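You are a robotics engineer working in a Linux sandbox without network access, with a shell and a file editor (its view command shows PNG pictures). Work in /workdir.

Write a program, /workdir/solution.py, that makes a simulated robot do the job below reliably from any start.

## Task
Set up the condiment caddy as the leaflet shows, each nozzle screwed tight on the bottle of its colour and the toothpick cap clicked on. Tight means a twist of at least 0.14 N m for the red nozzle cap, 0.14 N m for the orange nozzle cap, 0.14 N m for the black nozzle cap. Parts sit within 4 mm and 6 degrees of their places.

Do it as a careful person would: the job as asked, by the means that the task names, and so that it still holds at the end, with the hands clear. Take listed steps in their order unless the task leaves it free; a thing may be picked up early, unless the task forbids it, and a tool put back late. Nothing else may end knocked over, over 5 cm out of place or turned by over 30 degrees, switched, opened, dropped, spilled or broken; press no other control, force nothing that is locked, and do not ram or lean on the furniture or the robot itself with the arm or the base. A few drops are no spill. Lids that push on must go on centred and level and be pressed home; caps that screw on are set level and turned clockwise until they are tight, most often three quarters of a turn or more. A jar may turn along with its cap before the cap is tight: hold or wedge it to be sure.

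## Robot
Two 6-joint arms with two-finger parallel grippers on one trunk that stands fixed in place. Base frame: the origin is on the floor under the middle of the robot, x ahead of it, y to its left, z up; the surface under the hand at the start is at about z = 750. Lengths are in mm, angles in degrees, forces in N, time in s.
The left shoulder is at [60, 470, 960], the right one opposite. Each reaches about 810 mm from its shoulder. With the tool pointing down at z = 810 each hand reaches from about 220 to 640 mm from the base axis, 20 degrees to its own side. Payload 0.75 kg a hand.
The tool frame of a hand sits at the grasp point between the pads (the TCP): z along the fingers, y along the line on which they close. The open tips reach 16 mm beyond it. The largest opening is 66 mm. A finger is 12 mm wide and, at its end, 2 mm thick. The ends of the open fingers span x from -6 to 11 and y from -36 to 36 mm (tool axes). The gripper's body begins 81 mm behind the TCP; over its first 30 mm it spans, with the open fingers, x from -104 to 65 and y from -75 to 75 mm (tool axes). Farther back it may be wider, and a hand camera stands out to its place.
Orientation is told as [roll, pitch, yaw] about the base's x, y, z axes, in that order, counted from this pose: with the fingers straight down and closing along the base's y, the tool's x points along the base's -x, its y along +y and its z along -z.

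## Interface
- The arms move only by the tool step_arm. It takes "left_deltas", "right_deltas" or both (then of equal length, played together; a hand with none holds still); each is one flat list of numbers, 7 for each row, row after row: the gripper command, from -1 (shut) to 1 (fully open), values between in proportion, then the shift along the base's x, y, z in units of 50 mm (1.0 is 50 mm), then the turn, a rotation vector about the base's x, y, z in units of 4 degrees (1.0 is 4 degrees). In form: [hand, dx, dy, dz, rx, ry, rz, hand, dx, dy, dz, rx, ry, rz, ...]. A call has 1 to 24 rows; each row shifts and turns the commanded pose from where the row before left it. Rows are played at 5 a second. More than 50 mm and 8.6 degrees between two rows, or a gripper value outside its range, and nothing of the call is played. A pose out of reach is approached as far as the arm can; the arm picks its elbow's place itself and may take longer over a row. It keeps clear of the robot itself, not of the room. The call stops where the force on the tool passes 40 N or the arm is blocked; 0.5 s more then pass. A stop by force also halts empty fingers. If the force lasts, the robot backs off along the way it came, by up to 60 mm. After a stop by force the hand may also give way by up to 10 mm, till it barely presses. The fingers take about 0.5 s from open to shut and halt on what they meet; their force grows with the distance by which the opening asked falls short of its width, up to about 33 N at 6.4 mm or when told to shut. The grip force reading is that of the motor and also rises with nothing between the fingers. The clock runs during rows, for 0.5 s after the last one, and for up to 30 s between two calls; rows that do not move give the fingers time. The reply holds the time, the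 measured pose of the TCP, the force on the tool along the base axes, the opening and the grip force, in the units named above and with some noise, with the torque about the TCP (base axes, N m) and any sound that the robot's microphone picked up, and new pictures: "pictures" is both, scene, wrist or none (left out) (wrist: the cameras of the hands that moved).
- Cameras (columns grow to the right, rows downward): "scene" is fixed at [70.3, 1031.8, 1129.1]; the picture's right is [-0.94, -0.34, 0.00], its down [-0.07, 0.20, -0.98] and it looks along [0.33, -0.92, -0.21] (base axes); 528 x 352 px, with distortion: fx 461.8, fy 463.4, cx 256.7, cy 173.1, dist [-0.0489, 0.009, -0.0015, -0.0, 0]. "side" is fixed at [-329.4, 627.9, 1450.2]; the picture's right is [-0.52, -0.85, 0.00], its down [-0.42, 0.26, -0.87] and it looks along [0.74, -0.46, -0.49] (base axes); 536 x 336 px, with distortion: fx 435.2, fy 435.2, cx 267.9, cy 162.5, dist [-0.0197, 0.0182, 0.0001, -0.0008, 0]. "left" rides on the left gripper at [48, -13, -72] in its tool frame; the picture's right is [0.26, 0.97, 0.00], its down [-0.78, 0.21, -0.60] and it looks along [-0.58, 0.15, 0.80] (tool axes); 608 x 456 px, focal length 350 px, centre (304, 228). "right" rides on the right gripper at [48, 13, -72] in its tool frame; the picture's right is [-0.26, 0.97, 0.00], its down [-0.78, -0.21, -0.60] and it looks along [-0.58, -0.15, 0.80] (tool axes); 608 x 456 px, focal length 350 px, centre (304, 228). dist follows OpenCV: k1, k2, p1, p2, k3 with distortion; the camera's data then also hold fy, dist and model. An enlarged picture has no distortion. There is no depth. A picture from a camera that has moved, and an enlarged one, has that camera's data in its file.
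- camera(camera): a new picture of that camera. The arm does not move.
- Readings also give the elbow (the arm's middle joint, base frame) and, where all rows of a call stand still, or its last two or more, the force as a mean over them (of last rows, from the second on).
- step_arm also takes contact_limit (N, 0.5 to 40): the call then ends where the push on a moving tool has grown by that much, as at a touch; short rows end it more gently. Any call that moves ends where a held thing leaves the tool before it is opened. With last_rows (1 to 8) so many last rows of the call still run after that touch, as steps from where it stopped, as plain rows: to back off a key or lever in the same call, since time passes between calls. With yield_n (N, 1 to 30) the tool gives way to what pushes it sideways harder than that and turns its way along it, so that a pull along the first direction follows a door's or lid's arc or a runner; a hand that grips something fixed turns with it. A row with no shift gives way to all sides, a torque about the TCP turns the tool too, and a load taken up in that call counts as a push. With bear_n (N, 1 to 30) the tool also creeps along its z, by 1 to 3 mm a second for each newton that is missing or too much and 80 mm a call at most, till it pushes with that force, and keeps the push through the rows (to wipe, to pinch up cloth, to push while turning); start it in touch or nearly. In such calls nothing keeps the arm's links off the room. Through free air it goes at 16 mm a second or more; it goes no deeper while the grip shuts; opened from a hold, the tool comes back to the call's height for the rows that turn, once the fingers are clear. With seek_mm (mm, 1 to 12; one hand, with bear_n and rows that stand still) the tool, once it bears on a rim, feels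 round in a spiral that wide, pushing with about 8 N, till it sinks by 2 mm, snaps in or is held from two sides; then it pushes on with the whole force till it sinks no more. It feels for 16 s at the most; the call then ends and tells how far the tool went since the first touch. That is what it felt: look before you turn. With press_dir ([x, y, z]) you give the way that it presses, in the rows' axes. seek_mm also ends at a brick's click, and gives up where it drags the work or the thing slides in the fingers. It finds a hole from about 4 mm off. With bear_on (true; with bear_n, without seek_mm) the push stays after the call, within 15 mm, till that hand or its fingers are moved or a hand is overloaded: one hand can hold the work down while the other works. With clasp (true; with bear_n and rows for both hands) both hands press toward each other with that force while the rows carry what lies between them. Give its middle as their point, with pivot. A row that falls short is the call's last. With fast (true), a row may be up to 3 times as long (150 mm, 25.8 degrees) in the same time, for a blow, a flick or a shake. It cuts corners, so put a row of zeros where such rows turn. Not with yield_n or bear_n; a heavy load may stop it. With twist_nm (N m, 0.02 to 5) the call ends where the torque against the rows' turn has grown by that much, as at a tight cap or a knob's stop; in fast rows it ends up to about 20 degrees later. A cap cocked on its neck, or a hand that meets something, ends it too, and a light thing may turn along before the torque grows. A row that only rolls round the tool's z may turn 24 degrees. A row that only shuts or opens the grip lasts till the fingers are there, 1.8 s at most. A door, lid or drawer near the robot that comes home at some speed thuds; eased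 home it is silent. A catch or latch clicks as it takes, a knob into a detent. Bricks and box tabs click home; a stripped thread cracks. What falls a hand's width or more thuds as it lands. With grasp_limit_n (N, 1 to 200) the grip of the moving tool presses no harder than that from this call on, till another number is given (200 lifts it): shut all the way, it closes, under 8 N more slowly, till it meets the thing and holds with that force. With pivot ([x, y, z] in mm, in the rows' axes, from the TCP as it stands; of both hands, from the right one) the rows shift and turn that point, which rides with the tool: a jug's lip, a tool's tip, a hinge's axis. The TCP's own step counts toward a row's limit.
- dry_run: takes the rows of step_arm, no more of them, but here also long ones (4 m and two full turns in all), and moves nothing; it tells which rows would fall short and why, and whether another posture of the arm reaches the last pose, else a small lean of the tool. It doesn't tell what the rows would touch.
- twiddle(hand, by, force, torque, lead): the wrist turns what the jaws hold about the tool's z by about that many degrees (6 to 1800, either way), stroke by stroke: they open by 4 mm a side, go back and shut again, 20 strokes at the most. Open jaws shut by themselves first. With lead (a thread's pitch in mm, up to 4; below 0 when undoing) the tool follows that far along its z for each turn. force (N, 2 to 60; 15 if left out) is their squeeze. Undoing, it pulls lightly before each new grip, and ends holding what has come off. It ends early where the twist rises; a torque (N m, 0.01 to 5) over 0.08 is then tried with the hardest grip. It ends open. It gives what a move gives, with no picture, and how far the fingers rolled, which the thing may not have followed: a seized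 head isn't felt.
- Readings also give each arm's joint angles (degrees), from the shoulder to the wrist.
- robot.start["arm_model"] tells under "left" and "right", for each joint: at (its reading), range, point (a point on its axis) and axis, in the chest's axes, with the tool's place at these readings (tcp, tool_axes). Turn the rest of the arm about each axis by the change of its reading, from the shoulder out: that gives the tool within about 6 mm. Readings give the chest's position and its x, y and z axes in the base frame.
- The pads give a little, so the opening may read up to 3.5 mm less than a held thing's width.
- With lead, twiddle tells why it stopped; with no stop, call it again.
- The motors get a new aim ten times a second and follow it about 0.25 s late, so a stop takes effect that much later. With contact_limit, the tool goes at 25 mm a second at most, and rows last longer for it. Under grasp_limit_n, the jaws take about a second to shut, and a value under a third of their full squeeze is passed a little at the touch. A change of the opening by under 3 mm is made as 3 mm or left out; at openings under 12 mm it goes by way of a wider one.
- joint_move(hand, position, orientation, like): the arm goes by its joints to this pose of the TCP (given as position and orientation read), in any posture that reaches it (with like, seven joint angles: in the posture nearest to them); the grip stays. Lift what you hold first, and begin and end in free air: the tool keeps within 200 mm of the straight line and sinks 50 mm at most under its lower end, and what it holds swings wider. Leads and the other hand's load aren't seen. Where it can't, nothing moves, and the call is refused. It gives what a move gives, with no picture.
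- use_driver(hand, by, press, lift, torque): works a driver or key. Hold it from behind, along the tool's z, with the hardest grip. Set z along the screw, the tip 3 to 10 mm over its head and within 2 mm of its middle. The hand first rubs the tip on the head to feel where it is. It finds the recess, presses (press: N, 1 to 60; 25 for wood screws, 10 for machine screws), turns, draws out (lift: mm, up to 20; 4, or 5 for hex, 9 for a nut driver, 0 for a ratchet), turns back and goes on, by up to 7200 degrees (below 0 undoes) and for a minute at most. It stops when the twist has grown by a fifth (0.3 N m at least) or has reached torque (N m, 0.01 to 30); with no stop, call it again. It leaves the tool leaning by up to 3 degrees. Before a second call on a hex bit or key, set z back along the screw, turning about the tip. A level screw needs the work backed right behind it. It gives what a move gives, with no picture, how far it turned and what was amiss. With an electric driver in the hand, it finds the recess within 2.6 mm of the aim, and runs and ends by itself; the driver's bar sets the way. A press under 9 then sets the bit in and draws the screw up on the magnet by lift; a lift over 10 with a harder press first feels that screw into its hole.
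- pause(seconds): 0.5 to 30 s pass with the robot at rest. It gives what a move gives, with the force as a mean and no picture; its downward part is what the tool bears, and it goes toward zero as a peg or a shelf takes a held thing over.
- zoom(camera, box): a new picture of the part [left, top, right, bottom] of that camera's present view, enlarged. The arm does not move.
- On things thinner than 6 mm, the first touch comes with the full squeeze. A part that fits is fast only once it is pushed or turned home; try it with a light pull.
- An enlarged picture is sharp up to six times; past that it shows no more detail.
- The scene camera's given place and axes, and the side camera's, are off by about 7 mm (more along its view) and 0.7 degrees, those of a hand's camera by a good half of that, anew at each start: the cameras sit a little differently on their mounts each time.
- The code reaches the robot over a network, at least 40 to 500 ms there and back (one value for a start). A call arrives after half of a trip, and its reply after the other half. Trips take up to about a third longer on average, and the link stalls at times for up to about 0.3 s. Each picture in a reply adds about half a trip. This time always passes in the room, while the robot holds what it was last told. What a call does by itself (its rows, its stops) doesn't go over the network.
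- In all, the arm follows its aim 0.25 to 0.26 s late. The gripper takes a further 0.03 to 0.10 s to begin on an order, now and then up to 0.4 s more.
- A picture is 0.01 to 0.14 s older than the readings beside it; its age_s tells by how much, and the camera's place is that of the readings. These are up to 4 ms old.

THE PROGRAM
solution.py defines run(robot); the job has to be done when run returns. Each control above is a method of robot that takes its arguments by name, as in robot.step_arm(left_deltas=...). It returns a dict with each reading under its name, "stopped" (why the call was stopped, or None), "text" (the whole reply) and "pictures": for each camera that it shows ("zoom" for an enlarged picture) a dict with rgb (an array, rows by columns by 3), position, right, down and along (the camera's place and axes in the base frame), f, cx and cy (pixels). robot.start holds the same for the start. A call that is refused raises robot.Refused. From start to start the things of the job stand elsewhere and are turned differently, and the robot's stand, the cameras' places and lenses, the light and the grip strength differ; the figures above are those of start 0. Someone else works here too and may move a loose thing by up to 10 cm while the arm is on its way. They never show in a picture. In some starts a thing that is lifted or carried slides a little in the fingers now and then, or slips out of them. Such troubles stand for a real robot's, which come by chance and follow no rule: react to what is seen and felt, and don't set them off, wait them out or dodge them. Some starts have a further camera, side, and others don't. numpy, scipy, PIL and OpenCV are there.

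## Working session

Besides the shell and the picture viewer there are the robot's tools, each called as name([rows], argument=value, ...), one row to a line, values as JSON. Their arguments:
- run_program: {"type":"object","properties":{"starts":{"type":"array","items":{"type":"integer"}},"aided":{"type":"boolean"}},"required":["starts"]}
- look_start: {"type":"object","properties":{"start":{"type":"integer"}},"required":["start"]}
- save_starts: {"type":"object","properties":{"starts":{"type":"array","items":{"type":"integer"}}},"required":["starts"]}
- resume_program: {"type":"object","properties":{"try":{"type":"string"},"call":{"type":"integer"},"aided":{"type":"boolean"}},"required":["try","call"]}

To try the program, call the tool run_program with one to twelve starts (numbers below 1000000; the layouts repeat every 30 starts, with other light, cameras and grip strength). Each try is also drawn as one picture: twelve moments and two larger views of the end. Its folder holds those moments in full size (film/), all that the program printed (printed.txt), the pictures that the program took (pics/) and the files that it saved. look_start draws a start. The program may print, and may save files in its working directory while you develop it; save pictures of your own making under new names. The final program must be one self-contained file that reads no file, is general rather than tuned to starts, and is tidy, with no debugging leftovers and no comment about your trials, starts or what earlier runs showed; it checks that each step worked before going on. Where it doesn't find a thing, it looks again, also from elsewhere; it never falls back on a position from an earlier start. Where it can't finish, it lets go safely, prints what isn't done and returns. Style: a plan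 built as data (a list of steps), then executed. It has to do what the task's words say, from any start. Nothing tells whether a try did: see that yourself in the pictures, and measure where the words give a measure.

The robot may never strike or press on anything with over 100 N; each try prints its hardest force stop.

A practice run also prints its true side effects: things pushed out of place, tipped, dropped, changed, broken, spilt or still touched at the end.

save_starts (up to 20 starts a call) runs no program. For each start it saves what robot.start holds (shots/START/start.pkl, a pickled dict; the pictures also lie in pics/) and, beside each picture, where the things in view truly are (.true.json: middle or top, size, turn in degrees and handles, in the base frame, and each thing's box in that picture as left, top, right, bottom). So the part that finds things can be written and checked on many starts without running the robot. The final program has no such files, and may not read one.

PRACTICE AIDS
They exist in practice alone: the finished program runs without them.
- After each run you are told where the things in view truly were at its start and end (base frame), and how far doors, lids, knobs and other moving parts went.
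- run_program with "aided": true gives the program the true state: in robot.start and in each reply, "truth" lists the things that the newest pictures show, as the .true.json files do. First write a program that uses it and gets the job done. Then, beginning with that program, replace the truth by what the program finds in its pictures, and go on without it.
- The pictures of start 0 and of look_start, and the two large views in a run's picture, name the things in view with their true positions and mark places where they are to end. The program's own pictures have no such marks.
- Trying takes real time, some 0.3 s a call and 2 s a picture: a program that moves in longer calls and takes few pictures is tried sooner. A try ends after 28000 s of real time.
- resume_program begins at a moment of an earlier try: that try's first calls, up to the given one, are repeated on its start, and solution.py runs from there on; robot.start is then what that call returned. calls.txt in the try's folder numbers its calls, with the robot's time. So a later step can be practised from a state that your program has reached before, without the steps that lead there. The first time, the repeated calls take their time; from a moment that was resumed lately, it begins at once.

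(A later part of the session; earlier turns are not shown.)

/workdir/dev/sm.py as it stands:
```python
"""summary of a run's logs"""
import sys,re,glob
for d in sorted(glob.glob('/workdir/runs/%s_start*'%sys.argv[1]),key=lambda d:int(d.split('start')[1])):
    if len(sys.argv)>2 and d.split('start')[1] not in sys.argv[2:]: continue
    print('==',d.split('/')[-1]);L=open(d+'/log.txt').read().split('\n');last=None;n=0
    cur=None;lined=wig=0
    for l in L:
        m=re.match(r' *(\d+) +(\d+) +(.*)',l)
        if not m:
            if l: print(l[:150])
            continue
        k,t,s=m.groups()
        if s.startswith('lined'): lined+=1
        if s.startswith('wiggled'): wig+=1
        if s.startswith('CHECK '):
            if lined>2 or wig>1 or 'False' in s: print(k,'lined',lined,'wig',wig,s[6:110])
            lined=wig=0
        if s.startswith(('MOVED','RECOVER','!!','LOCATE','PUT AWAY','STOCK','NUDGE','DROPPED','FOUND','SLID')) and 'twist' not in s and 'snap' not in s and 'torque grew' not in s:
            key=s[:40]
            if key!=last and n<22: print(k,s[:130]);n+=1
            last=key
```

run_program(starts=[0,2,4,5,9,10,14,17,19,20,21,22], aided=true)

```text
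start 0: the program ran to its end; ended at 1448 s after 742 calls; force stops 0; side effects: none; picture: runs/035_start0/film.png
truly, at the start (base frame, mm): condiment caddy middle [494.0, -158.0, 767.0], turned -91.0 degrees; handle board middle [678.0, 144.0, 813.0], turned -74.0 degrees; table number middle [629.0, 131.0, 793.0], turned -74.0 degrees; chilli sauce bottle middle [446.0, 116.0, 810.0], turned 122.0 degrees; tomato sauce bottle middle [521.0, 311.0, 810.0], turned 25.0 degrees; soy sauce bottle middle [368.0, 102.0, 810.0], turned -12.0 degrees; relish pot middle [287.0, -357.0, 776.0], turned -63.0 degrees; pot lid middle [327.0, -227.0, 763.0], turned 86.0 degrees; chopstick cup middle [507.0, -337.0, 795.0], turned 16.0 degrees; chopstick bundle middle [312.0, -74.0, 763.0], turned -173.0 degrees; toothpick jar middle [440.0, -491.0, 781.0], turned 49.0 degrees; tissue box middle [396.0, -423.0, 781.0], turned 19.0 degrees; red nozzle cap middle [346.0, 182.0, 762.0], turned 97.0 degrees; orange nozzle cap middle [369.0, 243.0, 762.0], turned 152.0 degrees; black nozzle cap middle [670.0, -49.0, 762.0], turned -26.0 degrees; toothpick jar cap middle [507.0, -522.0, 757.0], turned -179.0 degrees
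truly, at the end (base frame, mm): condiment caddy middle [494.0, -158.0, 767.0], turned -91.0 degrees; handle board middle [494.0, -158.0, 813.0], turned 89.0 degrees; table number middle [494.0, -158.0, 889.0], turned -91.0 degrees; chilli sauce bottle middle [451.0, -59.0, 818.0], turned 178.0 degrees; tomato sauce bottle middle [451.0, -123.0, 818.0], turned -2.0 degrees; soy sauce bottle middle [449.0, -190.0, 818.0], turned -92.0 degrees; relish pot middle [541.0, -66.0, 784.0], turned 27.0 degrees; pot lid middle [541.0, -66.0, 817.0], turned 145.0 degrees; chopstick cup middle [537.0, -142.0, 803.0], turned 37.0 degrees; chopstick bundle middle [540.0, -143.0, 862.0], turned -166.0 degrees; toothpick jar middle [447.0, -256.0, 789.0], turned 77.0 degrees; tissue box middle [536.0, -237.0, 789.0], turned 89.0 degrees; red nozzle cap middle [451.0, -59.0, 888.0], turned -121.0 degrees; orange nozzle cap middle [451.0, -123.0, 888.0], turned -1.0 degrees; black nozzle cap middle [449.0, -190.0, 888.0], turned 9.0 degrees; toothpick jar cap middle [447.0, -256.0, 819.0], turned -120.0 degrees
Trouble: the cup is not where it should be.
Trouble: the black nozzle is not where it should be.
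742 calls 1448 s sim 3656 s real 226 s cpu

start 2: the program ran to its end; ended at 1428 s after 698 calls; force stops 0; side effects: cd number is still touched; picture: runs/035_start2/film.png
truly, at the start (base frame, mm): condiment caddy middle [440.0, -143.0, 767.0], turned -90.0 degrees; handle board middle [589.0, 175.0, 813.0], turned -74.0 degrees; table number middle [541.0, 161.0, 793.0], turned -74.0 degrees; chilli sauce bottle middle [568.0, -3.0, 810.0], turned 42.0 degrees; tomato sauce bottle middle [439.0, 296.0, 810.0], turned -113.0 degrees; soy sauce bottle middle [412.0, 51.0, 810.0], turned 121.0 degrees; relish pot middle [537.0, -355.0, 776.0], turned -144.0 degrees; pot lid middle [436.0, -326.0, 763.0], turned -174.0 degrees; chopstick cup middle [618.0, -483.0, 795.0], turned 121.0 degrees; chopstick bundle middle [267.0, -81.0, 763.0], turned -168.0 degrees; toothpick jar middle [350.0, -383.0, 781.0], turned -177.0 degrees; tissue box middle [300.0, -456.0, 781.0], turned -49.0 degrees; red nozzle cap middle [215.0, 316.0, 762.0], turned 167.0 degrees; orange nozzle cap middle [341.0, 85.0, 762.0], turned 18.0 degrees; black nozzle cap middle [291.0, 222.0, 762.0], turned -113.0 degrees; toothpick jar cap middle [258.0, -239.0, 757.0], turned 27.0 degrees
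truly, at the end (base frame, mm): condiment caddy middle [440.0, -143.0, 767.0], turned -90.0 degrees; handle board middle [440.0, -144.0, 813.0], turned -90.0 degrees; table number middle [533.0, 18.0, 752.0], turned -97.0 degrees; chilli sauce bottle middle [629.0, 45.0, 773.0], turned -153.0 degrees; tomato sauce bottle middle [396.0, -110.0, 818.0], turned -91.0 degrees; soy sauce bottle middle [397.0, -177.0, 818.0], turned 91.0 degrees; relish pot middle [486.0, -51.0, 784.0], turned -103.0 degrees; pot lid middle [487.0, -51.0, 817.0], turned -144.0 degrees; chopstick cup middle [485.0, -128.0, 803.0], turned 151.0 degrees; chopstick bundle middle [267.0, -81.0, 763.0], turned -168.0 degrees; toothpick jar middle [397.0, -242.0, 789.0], turned -162.0 degrees; tissue box middle [484.0, -221.0, 789.0], turned 90.0 degrees; red nozzle cap middle [215.0, 316.0, 762.0], turned 167.0 degrees; orange nozzle cap middle [396.0, -110.0, 888.0], turned -122.0 degrees; black nozzle cap middle [397.0, -177.0, 888.0], turned -77.0 degrees; toothpick jar cap middle [397.0, -242.0, 819.0], turned 42.0 degrees
Trouble: the pot is not where it should be.
Trouble: the red bottle is not where it should be.
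Trouble: the red bottle is not where it should be.
Trouble: the red bottle is not where it should be.
Trouble: no way is found to move the red bottle.
Trouble: no way is found to move the red bottle.
Trouble: no way is found to move the red bottle.
Trouble: the card is not where it should be.
Trouble: the card is not where it should be.
Trouble: the card is not where it should be.
Trouble: the card is not where it should be.
                                  ^^^^^^^^^^^^^^^^^^^^^^^^^^^^^^^
RuntimeError: dev abort

698 calls 1428 s sim 3372 s real 298 s cpu

start 4: the program ran to its end; ended at 3021 s after 1122 calls; force stops 0; side effects: none; picture: runs/035_start4/film.png
truly, at the start (base frame, mm): condiment caddy middle [502.0, -30.0, 767.0], turned -116.0 degrees; handle board middle [601.0, 258.0, 813.0], turned -93.0 degrees; table number middle [551.0, 261.0, 793.0], turned -93.0 degrees; chilli sauce bottle middle [337.0, 218.0, 810.0], turned 170.0 degrees; tomato sauce bottle middle [457.0, 397.0, 810.0], turned -16.0 degrees; soy sauce bottle middle [696.0, 225.0, 810.0], turned -8.0 degrees; relish pot middle [605.0, -410.0, 776.0], turned 75.0 degrees; pot lid middle [402.0, -243.0, 763.0], turned -93.0 degrees; chopstick cup middle [530.0, -307.0, 795.0], turned -25.0 degrees; chopstick bundle middle [306.0, -82.0, 763.0], turned -176.0 degrees; toothpick jar middle [511.0, -371.0, 781.0], turned -88.0 degrees; tissue box middle [338.0, -385.0, 781.0], turned 109.0 degrees; red nozzle cap middle [468.0, 274.0, 762.0], turned 113.0 degrees; orange nozzle cap middle [370.0, 293.0, 762.0], turned 178.0 degrees; black nozzle cap middle [357.0, 374.0, 762.0], turned 134.0 degrees; toothpick jar cap middle [295.0, -293.0, 757.0], turned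 35.0 degrees
truly, at the end (base frame, mm): condiment caddy middle [502.0, -31.0, 767.0], turned -116.0 degrees; handle board middle [654.0, 261.0, 769.0], turned -97.0 degrees; table number middle [546.0, 261.0, 793.0], turned -92.0 degrees; chilli sauce bottle middle [506.0, 79.0, 818.0], turned -115.0 degrees; tomato sauce bottle middle [478.0, 19.0, 818.0], turned -28.0 degrees; soy sauce bottle middle [447.0, -42.0, 818.0], turned -26.0 degrees; relish pot middle [583.0, 34.0, 784.0], turned 65.0 degrees; pot lid middle [583.0, 33.0, 817.0], turned -28.0 degrees; chopstick cup middle [548.0, -35.0, 803.0], turned 25.0 degrees; chopstick bundle middle [549.0, -36.0, 862.0], turned -175.0 degrees; toothpick jar middle [420.0, -101.0, 789.0], turned 1.0 degrees; tissue box middle [509.0, -121.0, 789.0], turned -116.0 degrees; red nozzle cap middle [506.0, 79.0, 888.0], turned -99.0 degrees; orange nozzle cap middle [478.0, 19.0, 888.0], turned 18.0 degrees; black nozzle cap middle [447.0, -42.0, 888.0], turned -41.0 degrees; toothpick jar cap middle [420.0, -101.0, 819.0], turned 40.0 degrees
Trouble: the jar is not where it should be.
Trouble: the handle is not where it should be.
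Trouble: the handle is not to be found.
Trouble: the handle is not to be found.
Trouble: the handle is not to be found.
Trouble: the handle is not to be found.
Trouble: the handle is not to be found.
Trouble: the handle is not to be found.
Trouble: the handle is not to be found.
Trouble: the handle is not where it should be.
                                  ^^^^^^^^^^^^^^^^^^^^^^^^^^^^^^^
RuntimeError: dev abort

1122 calls 3020 s sim 5919 s real 669 s cpu

start 5: the program ran to its end; ended at 1453 s after 749 calls; force stops 0; side effects: none; picture: runs/035_start5/film.png
truly, at the start (base frame, mm): condiment caddy middle [409.0, -42.0, 767.0], turned -90.0 degrees; handle board middle [606.0, 247.0, 813.0], turned -101.0 degrees; table number middle [557.0, 256.0, 793.0], turned -101.0 degrees; chilli sauce bottle middle [284.0, 409.0, 810.0], turned -161.0 degrees; tomato sauce bottle middle [282.0, 253.0, 810.0], turned -144.0 degrees; soy sauce bottle middle [414.0, 351.0, 810.0], turned -151.0 degrees; relish pot middle [326.0, -236.0, 776.0], turned -75.0 degrees; pot lid middle [461.0, -241.0, 763.0], turned 25.0 degrees; chopstick cup middle [566.0, -188.0, 795.0], turned -22.0 degrees; chopstick bundle middle [271.0, -16.0, 763.0], turned 172.0 degrees; toothpick jar middle [430.0, -370.0, 781.0], turned 12.0 degrees; tissue box middle [341.0, -383.0, 781.0], turned -40.0 degrees; red nozzle cap middle [367.0, 176.0, 762.0], turned -5.0 degrees; orange nozzle cap middle [244.0, 127.0, 762.0], turned -136.0 degrees; black nozzle cap middle [467.0, 162.0, 762.0], turned -167.0 degrees; toothpick jar cap middle [263.0, -336.0, 757.0], turned 98.0 degrees
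truly, at the end (base frame, mm): condiment caddy middle [409.0, -43.0, 767.0], turned -90.0 degrees; handle board middle [409.0, -44.0, 813.0], turned -90.0 degrees; table number middle [410.0, -45.0, 889.0], turned -89.0 degrees; chilli sauce bottle middle [366.0, 57.0, 818.0], turned 89.0 degrees; tomato sauce bottle middle [364.0, -10.0, 818.0], turned 179.0 degrees; soy sauce bottle middle [364.0, -76.0, 818.0], turned 179.0 degrees; relish pot middle [453.0, 49.0, 784.0], turned 111.0 degrees; pot lid middle [452.0, 48.0, 817.0], turned -19.0 degrees; chopstick cup middle [452.0, -26.0, 803.0], turned -7.0 degrees; chopstick bundle middle [452.0, -28.0, 862.0], turned -2.0 degrees; toothpick jar middle [365.0, -141.0, 789.0], turned 41.0 degrees; tissue box middle [454.0, -121.0, 789.0], turned 89.0 degrees; red nozzle cap middle [366.0, 57.0, 888.0], turned -136.0 degrees; orange nozzle cap middle [364.0, -10.0, 888.0], turned -14.0 degrees; black nozzle cap middle [364.0, -76.0, 888.0], turned -150.0 degrees; toothpick jar cap middle [365.0, -141.0, 819.0], turned 128.0 degrees
Trouble: the pot is not where it should be.
Trouble: the lid is not where it should be.
Trouble: the black nozzle is not where it should be.
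749 calls 1453 s sim 3564 s real 257 s cpu

start 9: the program ran to its end; ended at 1751 s after 906 calls; force stops 0; side effects: none; picture: runs/035_start9/film.png
truly, at the start (base frame, mm): condiment caddy middle [538.0, -39.0, 767.0], turned 83.0 degrees; handle board middle [635.0, 273.0, 813.0], turned -102.0 degrees; table number middle [586.0, 283.0, 793.0], turned -102.0 degrees; chilli sauce bottle middle [340.0, 395.0, 810.0], turned 99.0 degrees; tomato sauce bottle middle [398.0, 308.0, 810.0], turned -36.0 degrees; soy sauce bottle middle [396.0, 3.0, 810.0], turned -154.0 degrees; relish pot middle [524.0, -252.0, 776.0], turned -76.0 degrees; pot lid middle [582.0, -346.0, 763.0], turned -97.0 degrees; chopstick cup middle [332.0, -175.0, 795.0], turned 94.0 degrees; chopstick bundle middle [315.0, 26.0, 763.0], turned -178.0 degrees; toothpick jar middle [612.0, -250.0, 781.0], turned 105.0 degrees; tissue box middle [452.0, -326.0, 781.0], turned -162.0 degrees; red nozzle cap middle [376.0, 124.0, 762.0], turned 144.0 degrees; orange nozzle cap middle [341.0, 200.0, 772.0], turned -104.0 degrees; black nozzle cap middle [487.0, 154.0, 762.0], turned -15.0 degrees; toothpick jar cap middle [360.0, -273.0, 757.0], turned 2.0 degrees
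truly, at the end (base frame, mm): condiment caddy middle [538.0, -39.0, 767.0], turned 83.0 degrees; handle board middle [537.0, -40.0, 813.0], turned -97.0 degrees; table number middle [535.0, -40.0, 889.0], turned -97.0 degrees; chilli sauce bottle middle [569.0, -143.0, 818.0], turned 81.0 degrees; tomato sauce bottle middle [577.0, -77.0, 818.0], turned -98.0 degrees; soy sauce bottle middle [585.0, -12.0, 818.0], turned 172.0 degrees; relish pot middle [484.0, -125.0, 784.0], turned -68.0 degrees; pot lid middle [485.0, -124.0, 817.0], turned -75.0 degrees; chopstick cup middle [493.0, -50.0, 803.0], turned 87.0 degrees; chopstick bundle middle [493.0, -50.0, 862.0], turned 68.0 degrees; toothpick jar middle [592.0, 53.0, 789.0], turned 176.0 degrees; tissue box middle [504.0, 45.0, 789.0], turned 83.0 degrees; red nozzle cap middle [569.0, -143.0, 888.0], turned -83.0 degrees; orange nozzle cap middle [577.0, -77.0, 888.0], turned 83.0 degrees; black nozzle cap middle [585.0, -12.0, 888.0], turned -96.0 degrees; toothpick jar cap middle [592.0, 53.0, 819.0], turned 19.0 degrees
Trouble: the pot is not where it should be.
Trouble: the tissue box is not where it should be.
Trouble: the jar cap is not where it should be.
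Trouble: something holds the left hand back.
906 calls 1750 s sim 3829 s real 175 s cpu

start 10: the program ran to its end; ended at 2891 s after 1381 calls; force stops 0; side effects: none; picture: runs/035_start10/film.png
truly, at the start (base frame, mm): condiment caddy middle [545.0, -108.0, 767.0], turned -83.0 degrees; handle board middle [667.0, 143.0, 813.0], turned -90.0 degrees; table number middle [617.0, 144.0, 793.0], turned -90.0 degrees; chilli sauce bottle middle [549.0, 264.0, 810.0], turned -96.0 degrees; tomato sauce bottle middle [467.0, 202.0, 810.0], turned -50.0 degrees; soy sauce bottle middle [709.0, -84.0, 810.0], turned -31.0 degrees; relish pot middle [389.0, -319.0, 776.0], turned 159.0 degrees; pot lid middle [442.0, -438.0, 763.0], turned 114.0 degrees; chopstick cup middle [577.0, -389.0, 795.0], turned 50.0 degrees; chopstick bundle middle [396.0, -147.0, 763.0], turned 172.0 degrees; toothpick jar middle [644.0, -413.0, 781.0], turned -6.0 degrees; tissue box middle [345.0, -431.0, 781.0], turned -144.0 degrees; red nozzle cap middle [383.0, 218.0, 762.0], turned -104.0 degrees; orange nozzle cap middle [332.0, -135.0, 762.0], turned -24.0 degrees; black nozzle cap middle [438.0, 114.0, 762.0], turned -143.0 degrees; toothpick jar cap middle [575.0, -520.0, 757.0], turned 32.0 degrees
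truly, at the end (base frame, mm): condiment caddy middle [544.0, -108.0, 767.0], turned -83.0 degrees; handle board middle [544.0, -108.0, 813.0], turned -83.0 degrees; table number middle [570.0, 247.0, 778.0], turned -90.0 degrees; chilli sauce bottle middle [488.0, -16.0, 818.0], turned -83.0 degrees; tomato sauce bottle middle [497.0, -80.0, 818.0], turned -173.0 degrees; soy sauce bottle middle [505.0, -147.0, 818.0], turned 6.0 degrees; relish pot middle [577.0, -13.0, 784.0], turned 46.0 degrees; pot lid middle [578.0, -13.0, 817.0], turned 84.0 degrees; chopstick cup middle [587.0, -86.0, 803.0], turned 49.0 degrees; chopstick bundle middle [588.0, -86.0, 862.0], turned -156.0 degrees; toothpick jar middle [514.0, -212.0, 789.0], turned 16.0 degrees; tissue box middle [597.0, -181.0, 789.0], turned 96.0 degrees; red nozzle cap middle [488.0, -16.0, 888.0], turned -70.0 degrees; orange nozzle cap middle [497.0, -80.0, 888.0], turned 11.0 degrees; black nozzle cap middle [505.0, -147.0, 888.0], turned 123.0 degrees; toothpick jar cap middle [514.0, -212.0, 819.0], turned 98.0 degrees
Trouble: the lid is not where it should be.
Trouble: the card is not where it should be.
Trouble: the card is not to be found.
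Trouble: the card is not to be found.
Trouble: the card is not to be found.
Trouble: the card is not to be found.
Trouble: the card is not to be found.
Trouble: the card is not to be found.
Trouble: the card is not to be found.
Trouble: the card is not to be found.
Trouble: the left arm was stopped: out of reach.
                                  ^^^^^^^^^^^^^^^^^^^^^^^^^^^^^^^
RuntimeError: dev abort

1381 calls 2891 s sim 5871 s real 541 s cpu

start 14: the program ran to its end; ended at 1909 s after 901 calls; force stops 0; side effects: none; picture: runs/035_start14/film.png
truly, at the start (base frame, mm): condiment caddy middle [561.0, -50.0, 767.0], turned 90.0 degrees; handle board middle [684.0, 215.0, 813.0], turned -91.0 degrees; table number middle [634.0, 216.0, 793.0], turned -91.0 degrees; chilli sauce bottle middle [418.0, 100.0, 810.0], turned 88.0 degrees; tomato sauce bottle middle [379.0, 176.0, 810.0], turned 8.0 degrees; soy sauce bottle middle [443.0, 271.0, 810.0], turned 172.0 degrees; relish pot middle [423.0, -132.0, 776.0], turned -103.0 degrees; pot lid middle [379.0, -298.0, 763.0], turned -37.0 degrees; chopstick cup middle [376.0, -205.0, 795.0], turned -94.0 degrees; chopstick bundle middle [302.0, 19.0, 763.0], turned -172.0 degrees; toothpick jar middle [508.0, -268.0, 781.0], turned 97.0 degrees; tissue box middle [561.0, -412.0, 781.0], turned 79.0 degrees; red nozzle cap middle [498.0, 152.0, 762.0], turned 143.0 degrees; orange nozzle cap middle [290.0, 173.0, 762.0], turned -128.0 degrees; black nozzle cap middle [424.0, -60.0, 762.0], turned -141.0 degrees; toothpick jar cap middle [306.0, -155.0, 757.0], turned -60.0 degrees
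truly, at the end (base frame, mm): condiment caddy middle [561.0, -50.0, 767.0], turned 90.0 degrees; handle board middle [561.0, -49.0, 813.0], turned -90.0 degrees; table number middle [561.0, -48.0, 889.0], turned -90.0 degrees; chilli sauce bottle middle [604.0, -149.0, 818.0], turned 89.0 degrees; tomato sauce bottle middle [604.0, -83.0, 818.0], turned -92.0 degrees; soy sauce bottle middle [604.0, -17.0, 818.0], turned 88.0 degrees; relish pot middle [516.0, -142.0, 784.0], turned -103.0 degrees; pot lid middle [516.0, -141.0, 817.0], turned -21.0 degrees; chopstick cup middle [518.0, -66.0, 803.0], turned -121.0 degrees; chopstick bundle middle [517.0, -67.0, 862.0], turned 15.0 degrees; toothpick jar middle [606.0, 48.0, 789.0], turned 110.0 degrees; tissue box middle [516.0, 27.0, 789.0], turned -90.0 degrees; red nozzle cap middle [604.0, -149.0, 888.0], turned -18.0 degrees; orange nozzle cap middle [604.0, -83.0, 888.0], turned -111.0 degrees; black nozzle cap middle [604.0, -17.0, 888.0], turned -3.0 degrees; toothpick jar cap middle [606.0, 48.0, 819.0], turned -30.0 degrees
Trouble: the black bottle is not where it should be.
Trouble: the chopsticks is not where it should be.
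901 calls 1909 s sim 4409 s real 207 s cpu

start 17: the program ran to its end; ended at 1659 s after 826 calls; force stops 0; side effects: none; picture: runs/035_start17/film.png
truly, at the start (base frame, mm): condiment caddy middle [487.0, -179.0, 767.0], turned -111.0 degrees; handle board middle [608.0, 199.0, 813.0], turned -80.0 degrees; table number middle [559.0, 190.0, 793.0], turned -80.0 degrees; chilli sauce bottle middle [435.0, 196.0, 810.0], turned 157.0 degrees; tomato sauce bottle middle [362.0, 216.0, 810.0], turned 99.0 degrees; soy sauce bottle middle [461.0, 54.0, 810.0], turned 20.0 degrees; relish pot middle [437.0, -395.0, 776.0], turned 115.0 degrees; pot lid middle [422.0, -512.0, 763.0], turned -96.0 degrees; chopstick cup middle [532.0, -433.0, 795.0], turned -10.0 degrees; chopstick bundle middle [299.0, -149.0, 763.0], turned -174.0 degrees; toothpick jar middle [514.0, -493.0, 781.0], turned 174.0 degrees; tissue box middle [346.0, -435.0, 781.0], turned -33.0 degrees; red nozzle cap middle [283.0, 20.0, 762.0], turned -24.0 degrees; orange nozzle cap middle [312.0, 311.0, 762.0], turned 135.0 degrees; black nozzle cap middle [446.0, 302.0, 762.0], turned 73.0 degrees; toothpick jar cap middle [321.0, -309.0, 757.0], turned 53.0 degrees
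truly, at the end (base frame, mm): condiment caddy middle [487.0, -179.0, 767.0], turned -111.0 degrees; handle board middle [487.0, -178.0, 813.0], turned -111.0 degrees; table number middle [486.0, -176.0, 889.0], turned -111.0 degrees; chilli sauce bottle middle [479.0, -71.0, 818.0], turned -111.0 degrees; tomato sauce bottle middle [458.0, -132.0, 818.0], turned 158.0 degrees; soy sauce bottle middle [435.0, -193.0, 818.0], turned 68.0 degrees; relish pot middle [560.0, -108.0, 784.0], turned -160.0 degrees; pot lid middle [561.0, -108.0, 817.0], turned 5.0 degrees; chopstick cup middle [534.0, -180.0, 803.0], turned 38.0 degrees; chopstick bundle middle [532.0, -181.0, 862.0], turned 159.0 degrees; toothpick jar middle [410.0, -255.0, 789.0], turned -148.0 degrees; tissue box middle [501.0, -268.0, 789.0], turned 69.0 degrees; red nozzle cap middle [479.0, -71.0, 888.0], turned -28.0 degrees; orange nozzle cap middle [458.0, -132.0, 888.0], turned -61.0 degrees; black nozzle cap middle [435.0, -193.0, 888.0], turned -50.0 degrees; toothpick jar cap middle [410.0, -255.0, 819.0], turned 64.0 degrees
Trouble: the cup is not where it should be.
Trouble: the handle is not where it should be.
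Trouble: the card is not where it should be.
826 calls 1659 s sim 3845 s real 252 s cpu

start 19: the program ran to its end; ended at 1694 s after 881 calls; force stops 0; side effects: none; picture: runs/035_start19/film.png
truly, at the start (base frame, mm): condiment caddy middle [431.0, -105.0, 767.0], turned -93.0 degrees; handle board middle [623.0, 149.0, 813.0], turned -56.0 degrees; table number middle [582.0, 121.0, 793.0], turned -56.0 degrees; chilli sauce bottle middle [302.0, 181.0, 810.0], turned 60.0 degrees; tomato sauce bottle middle [385.0, 259.0, 810.0], turned -132.0 degrees; soy sauce bottle middle [561.0, -115.0, 810.0], turned -100.0 degrees; relish pot middle [562.0, -317.0, 776.0], turned 120.0 degrees; pot lid middle [256.0, -286.0, 763.0], turned 130.0 degrees; chopstick cup middle [352.0, -311.0, 795.0], turned -59.0 degrees; chopstick bundle middle [304.0, -75.0, 763.0], turned -176.0 degrees; toothpick jar middle [576.0, -176.0, 781.0], turned 96.0 degrees; tissue box middle [335.0, -426.0, 781.0], turned -108.0 degrees; red nozzle cap middle [394.0, 116.0, 762.0], turned 110.0 degrees; orange nozzle cap middle [230.0, 63.0, 762.0], turned 179.0 degrees; black nozzle cap middle [489.0, 272.0, 762.0], turned -63.0 degrees; toothpick jar cap middle [225.0, -68.0, 757.0], turned 86.0 degrees
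truly, at the end (base frame, mm): condiment caddy middle [431.0, -105.0, 767.0], turned -93.0 degrees; handle board middle [432.0, -105.0, 813.0], turned -93.0 degrees; table number middle [431.0, -105.0, 889.0], turned -93.0 degrees; chilli sauce bottle middle [391.0, -5.0, 818.0], turned -3.0 degrees; tomato sauce bottle middle [390.0, -71.0, 818.0], turned -3.0 degrees; soy sauce bottle middle [385.0, -136.0, 818.0], turned -92.0 degrees; relish pot middle [481.0, -16.0, 784.0], turned 147.0 degrees; pot lid middle [482.0, -15.0, 817.0], turned 7.0 degrees; chopstick cup middle [477.0, -91.0, 803.0], turned -47.0 degrees; chopstick bundle middle [477.0, -90.0, 862.0], turned 13.0 degrees; toothpick jar middle [382.0, -201.0, 789.0], turned 65.0 degrees; tissue box middle [473.0, -186.0, 789.0], turned -92.0 degrees; red nozzle cap middle [391.0, -5.0, 888.0], turned 27.0 degrees; orange nozzle cap middle [390.0, -71.0, 888.0], turned -117.0 degrees; black nozzle cap middle [385.0, -136.0, 888.0], turned -31.0 degrees; toothpick jar cap middle [382.0, -201.0, 819.0], turned -36.0 degrees
Trouble: the orange bottle is not where it should be.
Trouble: the red nozzle is not where it should be.
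Trouble: the orange nozzle is not where it should be.
Trouble: the orange nozzle does not go in.
Trouble: the orange nozzle does not go in.
Trouble: the orange nozzle does not go in.
Trouble: the orange nozzle does not go in.
Trouble: the orange nozzle does not go in.
881 calls 1694 s sim 4012 s real 324 s cpu

start 20: the program ran to its end; ended at 1534 s after 738 calls; force stops 0; side effects: none; picture: runs/035_start20/film.png
truly, at the start (base frame, mm): condiment caddy middle [513.0, -91.0, 767.0], turned -80.0 degrees; handle board middle [678.0, 187.0, 813.0], turned -56.0 degrees; table number middle [637.0, 159.0, 793.0], turned -56.0 degrees; chilli sauce bottle middle [373.0, 351.0, 810.0], turned -106.0 degrees; tomato sauce bottle middle [660.0, 39.0, 810.0], turned 108.0 degrees; soy sauce bottle middle [425.0, 158.0, 810.0], turned 166.0 degrees; relish pot middle [648.0, -295.0, 776.0], turned -91.0 degrees; pot lid middle [489.0, -366.0, 763.0], turned 163.0 degrees; chopstick cup middle [619.0, -388.0, 795.0], turned 24.0 degrees; chopstick bundle middle [358.0, -172.0, 763.0], turned 173.0 degrees; toothpick jar middle [544.0, -278.0, 781.0], turned -105.0 degrees; tissue box middle [382.0, -330.0, 781.0], turned -2.0 degrees; red nozzle cap middle [532.0, 216.0, 762.0], turned -4.0 degrees; orange nozzle cap middle [487.0, 329.0, 762.0], turned 141.0 degrees; black nozzle cap middle [346.0, 206.0, 762.0], turned 57.0 degrees; toothpick jar cap middle [370.0, -406.0, 757.0], turned -28.0 degrees
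truly, at the end (base frame, mm): condiment caddy middle [513.0, -91.0, 767.0], turned -81.0 degrees; handle board middle [514.0, -90.0, 813.0], turned -81.0 degrees; table number middle [514.0, -90.0, 889.0], turned -80.0 degrees; chilli sauce bottle middle [453.0, 1.0, 818.0], turned 8.0 degrees; tomato sauce bottle middle [464.0, -65.0, 818.0], turned 99.0 degrees; soy sauce bottle middle [476.0, -131.0, 818.0], turned -171.0 degrees; relish pot middle [543.0, 8.0, 784.0], turned -36.0 degrees; pot lid middle [543.0, 8.0, 817.0], turned 143.0 degrees; chopstick cup middle [556.0, -68.0, 803.0], turned 51.0 degrees; chopstick bundle middle [555.0, -69.0, 862.0], turned 115.0 degrees; toothpick jar middle [486.0, -195.0, 789.0], turned -81.0 degrees; tissue box middle [571.0, -160.0, 789.0], turned -81.0 degrees; red nozzle cap middle [453.0, 1.0, 888.0], turned 34.0 degrees; orange nozzle cap middle [464.0, -65.0, 888.0], turned -20.0 degrees; black nozzle cap middle [476.0, -131.0, 888.0], turned 20.0 degrees; toothpick jar cap middle [486.0, -195.0, 819.0], turned 26.0 degrees
Trouble: the tissue box is not where it should be.
Trouble: the handle is not where it should be.
Trouble: something holds the left hand back.
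Trouble: something holds the left hand back.
738 calls 1534 s sim 3846 s real 226 s cpu

start 21: the program ran to its end; ended at 1791 s after 890 calls; force stops 0; side effects: none; picture: runs/035_start21/film.png
truly, at the start (base frame, mm): condiment caddy middle [542.0, -5.0, 767.0], turned -99.0 degrees; handle board middle [622.0, 289.0, 813.0], turned -89.0 degrees; table number middle [572.0, 288.0, 793.0], turned -89.0 degrees; chilli sauce bottle middle [521.0, 425.0, 810.0], turned -14.0 degrees; tomato sauce bottle middle [451.0, 200.0, 810.0], turned 83.0 degrees; soy sauce bottle middle [731.0, 320.0, 810.0], turned -83.0 degrees; relish pot middle [576.0, -201.0, 776.0], turned -178.0 degrees; pot lid middle [581.0, -342.0, 763.0], turned 42.0 degrees; chopstick cup middle [429.0, -269.0, 795.0], turned 11.0 degrees; chopstick bundle middle [309.0, -51.0, 763.0], turned 168.0 degrees; toothpick jar middle [384.0, -61.0, 781.0], turned -30.0 degrees; tissue box middle [410.0, -330.0, 781.0], turned -3.0 degrees; red nozzle cap middle [303.0, 401.0, 762.0], turned 83.0 degrees; orange nozzle cap middle [307.0, 153.0, 762.0], turned -105.0 degrees; black nozzle cap middle [418.0, 345.0, 762.0], turned -65.0 degrees; toothpick jar cap middle [389.0, 87.0, 757.0], turned -130.0 degrees
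truly, at the end (base frame, mm): condiment caddy middle [542.0, -5.0, 767.0], turned -99.0 degrees; handle board middle [543.0, -4.0, 813.0], turned -99.0 degrees; table number middle [567.0, 42.0, 819.0], turned -96.0 degrees; chilli sauce bottle middle [514.0, 100.0, 818.0], turned -99.0 degrees; tomato sauce bottle middle [504.0, 36.0, 818.0], turned -99.0 degrees; soy sauce bottle middle [493.0, -30.0, 818.0], turned -101.0 degrees; relish pot middle [601.0, 77.0, 784.0], turned -128.0 degrees; pot lid middle [601.0, 77.0, 817.0], turned 123.0 degrees; chopstick cup middle [589.0, 4.0, 803.0], turned 107.0 degrees; chopstick bundle middle [588.0, 3.0, 862.0], turned 21.0 degrees; toothpick jar middle [483.0, -95.0, 789.0], turned -41.0 degrees; tissue box middle [574.0, -89.0, 789.0], turned -99.0 degrees; red nozzle cap middle [514.0, 100.0, 888.0], turned -96.0 degrees; orange nozzle cap middle [504.0, 36.0, 888.0], turned 12.0 degrees; black nozzle cap middle [493.0, -30.0, 888.0], turned 11.0 degrees; toothpick jar cap middle [483.0, -95.0, 819.0], turned -153.0 degrees
Trouble: the jar is not where it should be.
Trouble: something holds the left hand back.
Trouble: the card is not where it should be.
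Trouble: the card is not to be found.
Trouble: the card is not to be found.
Trouble: no way is found to move the card.
Trouble: no way is found to move the card.
Trouble: no way is found to move the card.
Trouble: no way is found to move the card.
Trouble: no way is found to move the card.
Trouble: no way is found to move the card.
                                  ^^^^^^^^^^^^^^^^^^^^^^^^^^^^^^^
RuntimeError: dev abort

890 calls 1791 s sim 4110 s real 326 s cpu

start 22: the program ran to its end; ended at 1485 s after 783 calls; force stops 0; side effects: none; picture: runs/035_start22/film.png
truly, at the start (base frame, mm): condiment caddy middle [490.0, -93.0, 767.0], turned -90.0 degrees; handle board middle [599.0, 218.0, 813.0], turned -122.0 degrees; table number middle [557.0, 244.0, 793.0], turned -122.0 degrees; chilli sauce bottle middle [300.0, 286.0, 810.0], turned -4.0 degrees; tomato sauce bottle middle [474.0, 92.0, 810.0], turned -111.0 degrees; soy sauce bottle middle [622.0, -9.0, 810.0], turned -58.0 degrees; relish pot middle [538.0, -433.0, 776.0], turned -154.0 degrees; pot lid middle [306.0, -438.0, 763.0], turned 171.0 degrees; chopstick cup middle [439.0, -334.0, 795.0], turned -107.0 degrees; chopstick bundle middle [352.0, 41.0, 763.0], turned 168.0 degrees; toothpick jar middle [555.0, -276.0, 781.0], turned 28.0 degrees; tissue box middle [527.0, -343.0, 781.0], turned -17.0 degrees; red nozzle cap middle [577.0, 362.0, 762.0], turned -151.0 degrees; orange nozzle cap middle [366.0, 385.0, 762.0], turned 31.0 degrees; black nozzle cap middle [463.0, 212.0, 762.0], turned -96.0 degrees; toothpick jar cap middle [300.0, -180.0, 757.0], turned -141.0 degrees
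truly, at the end (base frame, mm): condiment caddy middle [490.0, -93.0, 767.0], turned -90.0 degrees; handle board middle [490.0, -94.0, 813.0], turned 90.0 degrees; table number middle [490.0, -95.0, 889.0], turned 90.0 degrees; chilli sauce bottle middle [445.0, 5.0, 818.0], turned -1.0 degrees; tomato sauce bottle middle [445.0, -62.0, 818.0], turned 179.0 degrees; soy sauce bottle middle [446.0, -127.0, 818.0], turned -91.0 degrees; relish pot middle [534.0, -3.0, 784.0], turned -147.0 degrees; pot lid middle [534.0, -2.0, 817.0], turned -69.0 degrees; chopstick cup middle [533.0, -78.0, 803.0], turned -91.0 degrees; chopstick bundle middle [531.0, -79.0, 862.0], turned 15.0 degrees; toothpick jar middle [446.0, -193.0, 789.0], turned 29.0 degrees; tissue box middle [535.0, -171.0, 789.0], turned -90.0 degrees; red nozzle cap middle [445.0, 5.0, 888.0], turned -117.0 degrees; orange nozzle cap middle [445.0, -62.0, 888.0], turned 4.0 degrees; black nozzle cap middle [446.0, -127.0, 888.0], turned -149.0 degrees; toothpick jar cap middle [446.0, -193.0, 819.0], turned -126.0 degrees
Trouble: the pot is not where it should be.
Trouble: the pot is not where it should be.
Trouble: the red bottle is not where it should be.
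Trouble: the black nozzle is not where it should be.
Trouble: something holds the left hand back.
783 calls 1485 s sim 3579 s real 201 s cpu
```

```bash
cd /workdir; python3 dev/sm.py 035 0 5 9 14 17 19 20 22 | cut -c1-150
```

```text
== 035_start0
61 SLIDE black nozzle [655. -39.] [542.  74.]
69 MOVED black nozzle [670.0, -49.0, 762.0] 116 -> [665.0, -57.0, 763.0] 113
70 MOVED black nozzle [665.0, -57.0, 763.0] 113 -> [626.0, -70.0, 763.0] 112
71 MOVED black nozzle [626.0, -70.0, 763.0] 112 -> [630.0, -76.0, 763.0] 112
73 LOCATE black nozzle
101 FOUND black nozzle  [633. -76. 762.] tilt 116 | true [631.0, -77.0, 762.0] 115
101 SLID black nozzle [617. -64.] home 52
109 PUT AWAY
145 DROPPED cup [ 541. -140.  879.]
146 RECOVER the cup is not where it should be False
149 LOCATE cup
164 FOUND cup  [ 542. -142.  803.] tilt 0 | true [539.0, -142.0, 803.0] 0
338 MOVED red nozzle [446.0, -57.0, 894.0] 3 -> [453.0, -59.0, 893.0] 0
381 RECOVER the black nozzle is not where it should be False
385 LOCATE black nozzle
414 FOUND black nozzle  [373.  13. 762.] tilt 116 | true [371.0, 12.0, 762.0] 115
626 lined 2 wig 2 handle True [0.8 0.  0.2] true off seat [0. 0. 0.] tilt 0.0 yaw 0.0
677 lined 2 wig 2 card True [0.8 0.  0.4] true off seat [0. 0. 0.] tilt 0.0 yaw 0.0
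731 lined 0 wig 0 chopsticks False [3.2 0.  0. ] true off seat [ 1.8 -2.6  1. ] tilt 0.0 yaw -113.0
== 035_start5
70 DROPPED pot [ 391. -222.  832.]
71 RECOVER the pot is not where it should be False
75 LOCATE pot
90 FOUND pot  [ 346. -240.  776.] tilt 0 | true [347.0, -238.0, 776.0] 0
152 MOVED lid [461.0, -241.0, 763.0] 0 -> [411.0, -221.0, 763.0] 0
153 RECOVER the lid is not where it should be False
157 LOCATE lid
172 FOUND lid  [ 409. -223.  763.] tilt 0 | true [411.0, -221.0, 763.0] 0
454 !!  ['heard: thud']
454 DROPPED black nozzle [371.  -5. 996.]
455 RECOVER the black nozzle is not where it should be False
457 LOCATE black nozzle
486 FOUND black nozzle  [409.  75. 796.] tilt 115 | true [411.0, 76.0, 796.0] 115
697 lined 2 wig 0 chopsticks False [3.5 0.  0. ] true off seat [-0.6 -3.1  1. ] tilt 0.0 yaw 81.0
== 035_start9
64 MOVED pot [524.0, -252.0, 776.0] 0 -> [479.0, -228.0, 776.0] 0
65 RECOVER the pot is not where it should be False
69 LOCATE pot
83 FOUND pot  [ 478. -225.  776.] tilt 0 | true [479.0, -228.0, 776.0] 0
111 DROPPED tissue box [ 450. -122.  868.]
112 RECOVER the tissue box is not where it should be False
116 LOCATE tissue box
131 FOUND tissue box  [ 437. -226.  781.] tilt 0 | true [438.0, -228.0, 781.0] 0
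329 lined 2 wig 2 red bottle True [0.9 0.  0.1] true off seat [-1.4  0.4  0. ] tilt 0.0 yaw 0.0
668 DROPPED jar cap [ 404. -133.  834.]
669 RECOVER the jar cap is not where it should be False
673 LOCATE jar cap
689 FOUND jar cap  [ 386. -196.  758.] tilt 0 | true [387.0, -198.0, 757.0] 0
740 lined 4 wig 0 jar cap True [ 0. -1.  0.] true off seat [ 0.  0. -1.] tilt 0.0 yaw -157.0
740 SLIDE rack [634. 275.] [596. 288.]
754 MOVED handle [635.0, 273.0, 813.0] 0 -> [599.0, 286.0, 813.0] 0
754 MOVED card [586.0, 283.0, 793.0] 0 -> [550.0, 296.0, 794.0] 0
758 SLID rack [595. 288.] home 39
802 lined 4 wig 5 handle True [1.5 0.  0.1] true off seat [-1.1  0.9  0. ] tilt 0.0 yaw 0.0
823 RECOVER something holds the left hand back False
840 lined 3 wig 0 card True [2.4 0.  0.1] true off seat [-1.6 -2.   0. ] tilt 3.0 yaw 0.0
880 SLIDE rack [595. 288.] [632. 275.]
892 SLID rack [632. 275.] home 1
== 035_start14
145 lined 4 wig 2 cup True [1. 0. 0.] true off seat [-1. -1.  0.] tilt 0.0 yaw 149.0
231 DROPPED black bottle [502. 209. 859.]
232 RECOVER the black bottle is not where it should be False
235 LOCATE black bottle
264 FOUND black bottle  [442. 275. 810.] tilt 0 | true [444.0, 270.0, 810.0] 0
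704 SLIDE rack [682. 221.] [662. 236.]
711 MOVED handle [685.0, 214.0, 813.0] 0 -> [665.0, 231.0, 813.0] 1
711 MOVED card [635.0, 215.0, 793.0] 0 -> [618.0, 213.0, 794.0] 1
715 SLID rack [660. 236.] home 48
747 lined 2 wig 2 handle True [1.2 0.  0.2] true off seat [1. 0. 0.] tilt 0.0 yaw 0.0
803 DROPPED chopsticks [504.  56. 972.]
804 RECOVER the chopsticks is not where it should be False
806 LOCATE chopsticks
835 FOUND chopsticks  [515. 156. 764.] tilt 90 | true [517.0, 151.0, 763.0] 90
875 SLIDE rack [660. 236.] [680. 219.]
887 SLID rack [681. 218.] home 2
== 035_start17
90 DROPPED cup [ 533. -173.  880.]
91 RECOVER the cup is not where it should be False
94 LOCATE cup
109 FOUND cup  [ 551. -229.  829.] tilt 0 | true [551.0, -232.0, 829.0] 0
196 lined 2 wig 2 red bottle True [0.7 0.  0.1] true off seat [-1.2 -2.   0. ] tilt 0.0 yaw 1.0
653 !!  ['heard: thud']
653 DROPPED handle [438.  79. 896.]
654 RECOVER the handle is not where it should be False
657 LOCATE handle
685 FOUND handle  [510. 135. 805.] tilt 0 | true [512.0, 132.0, 805.0] 0
733 RECOVER the card is not where it should be False
737 LOCATE card
766 FOUND card  [551. 193. 793.] tilt 0 | true [555.0, 189.0, 793.0] 0
== 035_start19
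148 DROPPED orange bottle [385. 176. 887.]
149 RECOVER the orange bottle is not where it should be False
152 LOCATE orange bottle
167 FOUND orange bottle  [396. 241. 810.] tilt 0 | true [397.0, 240.0, 810.0] 0
190 lined 2 wig 2 orange bottle True [0.1 0.  0. ] true off seat [0.2 1.2 0. ] tilt 0.0 yaw 0.0
260 MOVED orange nozzle [230.0, 63.0, 762.0] 116 -> [207.0, 36.0, 762.0] 116
260 DROPPED red nozzle [278. 111. 912.]
261 RECOVER the red nozzle is not where it should be False
265 LOCATE red nozzle
293 FOUND red nozzle  [287.  64. 762.] tilt 116 | true [288.0, 62.0, 762.0] 115
347 MOVED red nozzle [388.0, -5.0, 891.0] 2 -> [393.0, -4.0, 890.0] 0
438 RECOVER the orange nozzle is not where it should be False
441 LOCATE orange nozzle
470 FOUND orange nozzle  [203.  37. 762.] tilt 116 | true [204.0, 36.0, 762.0] 115
500 RECOVER the orange nozzle does not go in False
589 PUT AWAY
695 lined 4 wig 4 card True [0.7 0.  0.2] true off seat [ 0.1 -1.   0. ] tilt 0.0 yaw 0.0
== 035_start20
112 DROPPED tissue box [ 463. -249.  836.]
113 RECOVER the tissue box is not where it should be False
117 LOCATE tissue box
132 FOUND tissue box  [ 411. -312.  781.] tilt 0 | true [405.0, -317.0, 781.0] 0
532 !!  ['heard: thud']
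532 DROPPED handle [532.  80. 967.]
533 RECOVER the handle is not where it should be False
535 LOCATE handle
564 FOUND handle  [600. 132. 805.] tilt 0 | true [599.0, 125.0, 805.0] 0
607 lined 2 wig 3 handle True [0.7 0.  0.3] true off seat [-1.   0.2  0. ] tilt 0.0 yaw 0.0
627 RECOVER something holds the left hand back False
652 lined 3 wig 2 card True [0.6 0.  0.1] true off seat [0. 0. 0.] tilt 0.0 yaw 1.0
723 lined 3 wig 1 chopsticks True [1.2 0.  0. ] true off seat [-1.4  0.1  1. ] tilt 0.0 yaw 154.0
== 035_start22
68 !! stopped in row 6 (right hand): the held thing left the tool; the commanded pose is now the measured one []
68 RECOVER the pot is not where it should be False
72 LOCATE pot
80 FOUND pot  [ 548. -427.  776.] tilt 0 | true [537.0, -432.0, 776.0] 0
87 DROPPED pot [ 549. -426.  810.]
88 RECOVER the pot is not where it should be False
92 LOCATE pot
100 FOUND pot  [ 547. -427.  776.] tilt 0 | true [536.0, -432.0, 776.0] 0
262 lined 4 wig 3 orange bottle True [1.2 0.  0.2] true off seat [-1. -1.  0.] tilt 0.0 yaw -1.0
274 MOVED black nozzle [463.0, 212.0, 762.0] 116 -> [513.0, 300.0, 762.0] 116
274 DROPPED red bottle [454.   8. 892.]
275 RECOVER the red bottle is not where it should be False
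278 LOCATE red bottle
307 FOUND red bottle  [464. 158. 773.] tilt 90 | true [460.0, 153.0, 773.0] 90
475 RECOVER the black nozzle is not where it should be False
479 LOCATE black nozzle
501 FOUND black nozzle  [514. 309. 762.] tilt 116 | true [513.0, 303.0, 762.0] 115
625 SLIDE rack [602. 225.] [584. 233.]
633 MOVED handle [600.0, 217.0, 813.0] 0 -> [581.0, 227.0, 813.0] 1
633 MOVED card [557.0, 243.0, 793.0] 0 -> [538.0, 252.0, 794.0] 1
637 SLID rack [582. 232.] home 21
741 RECOVER something holds the left hand back False
768 lined 3 wig 0 chopsticks True [ 1.8 -0.   0. ] true off seat [ 1. -2.  1.] tilt 0.0 yaw -164.0
```

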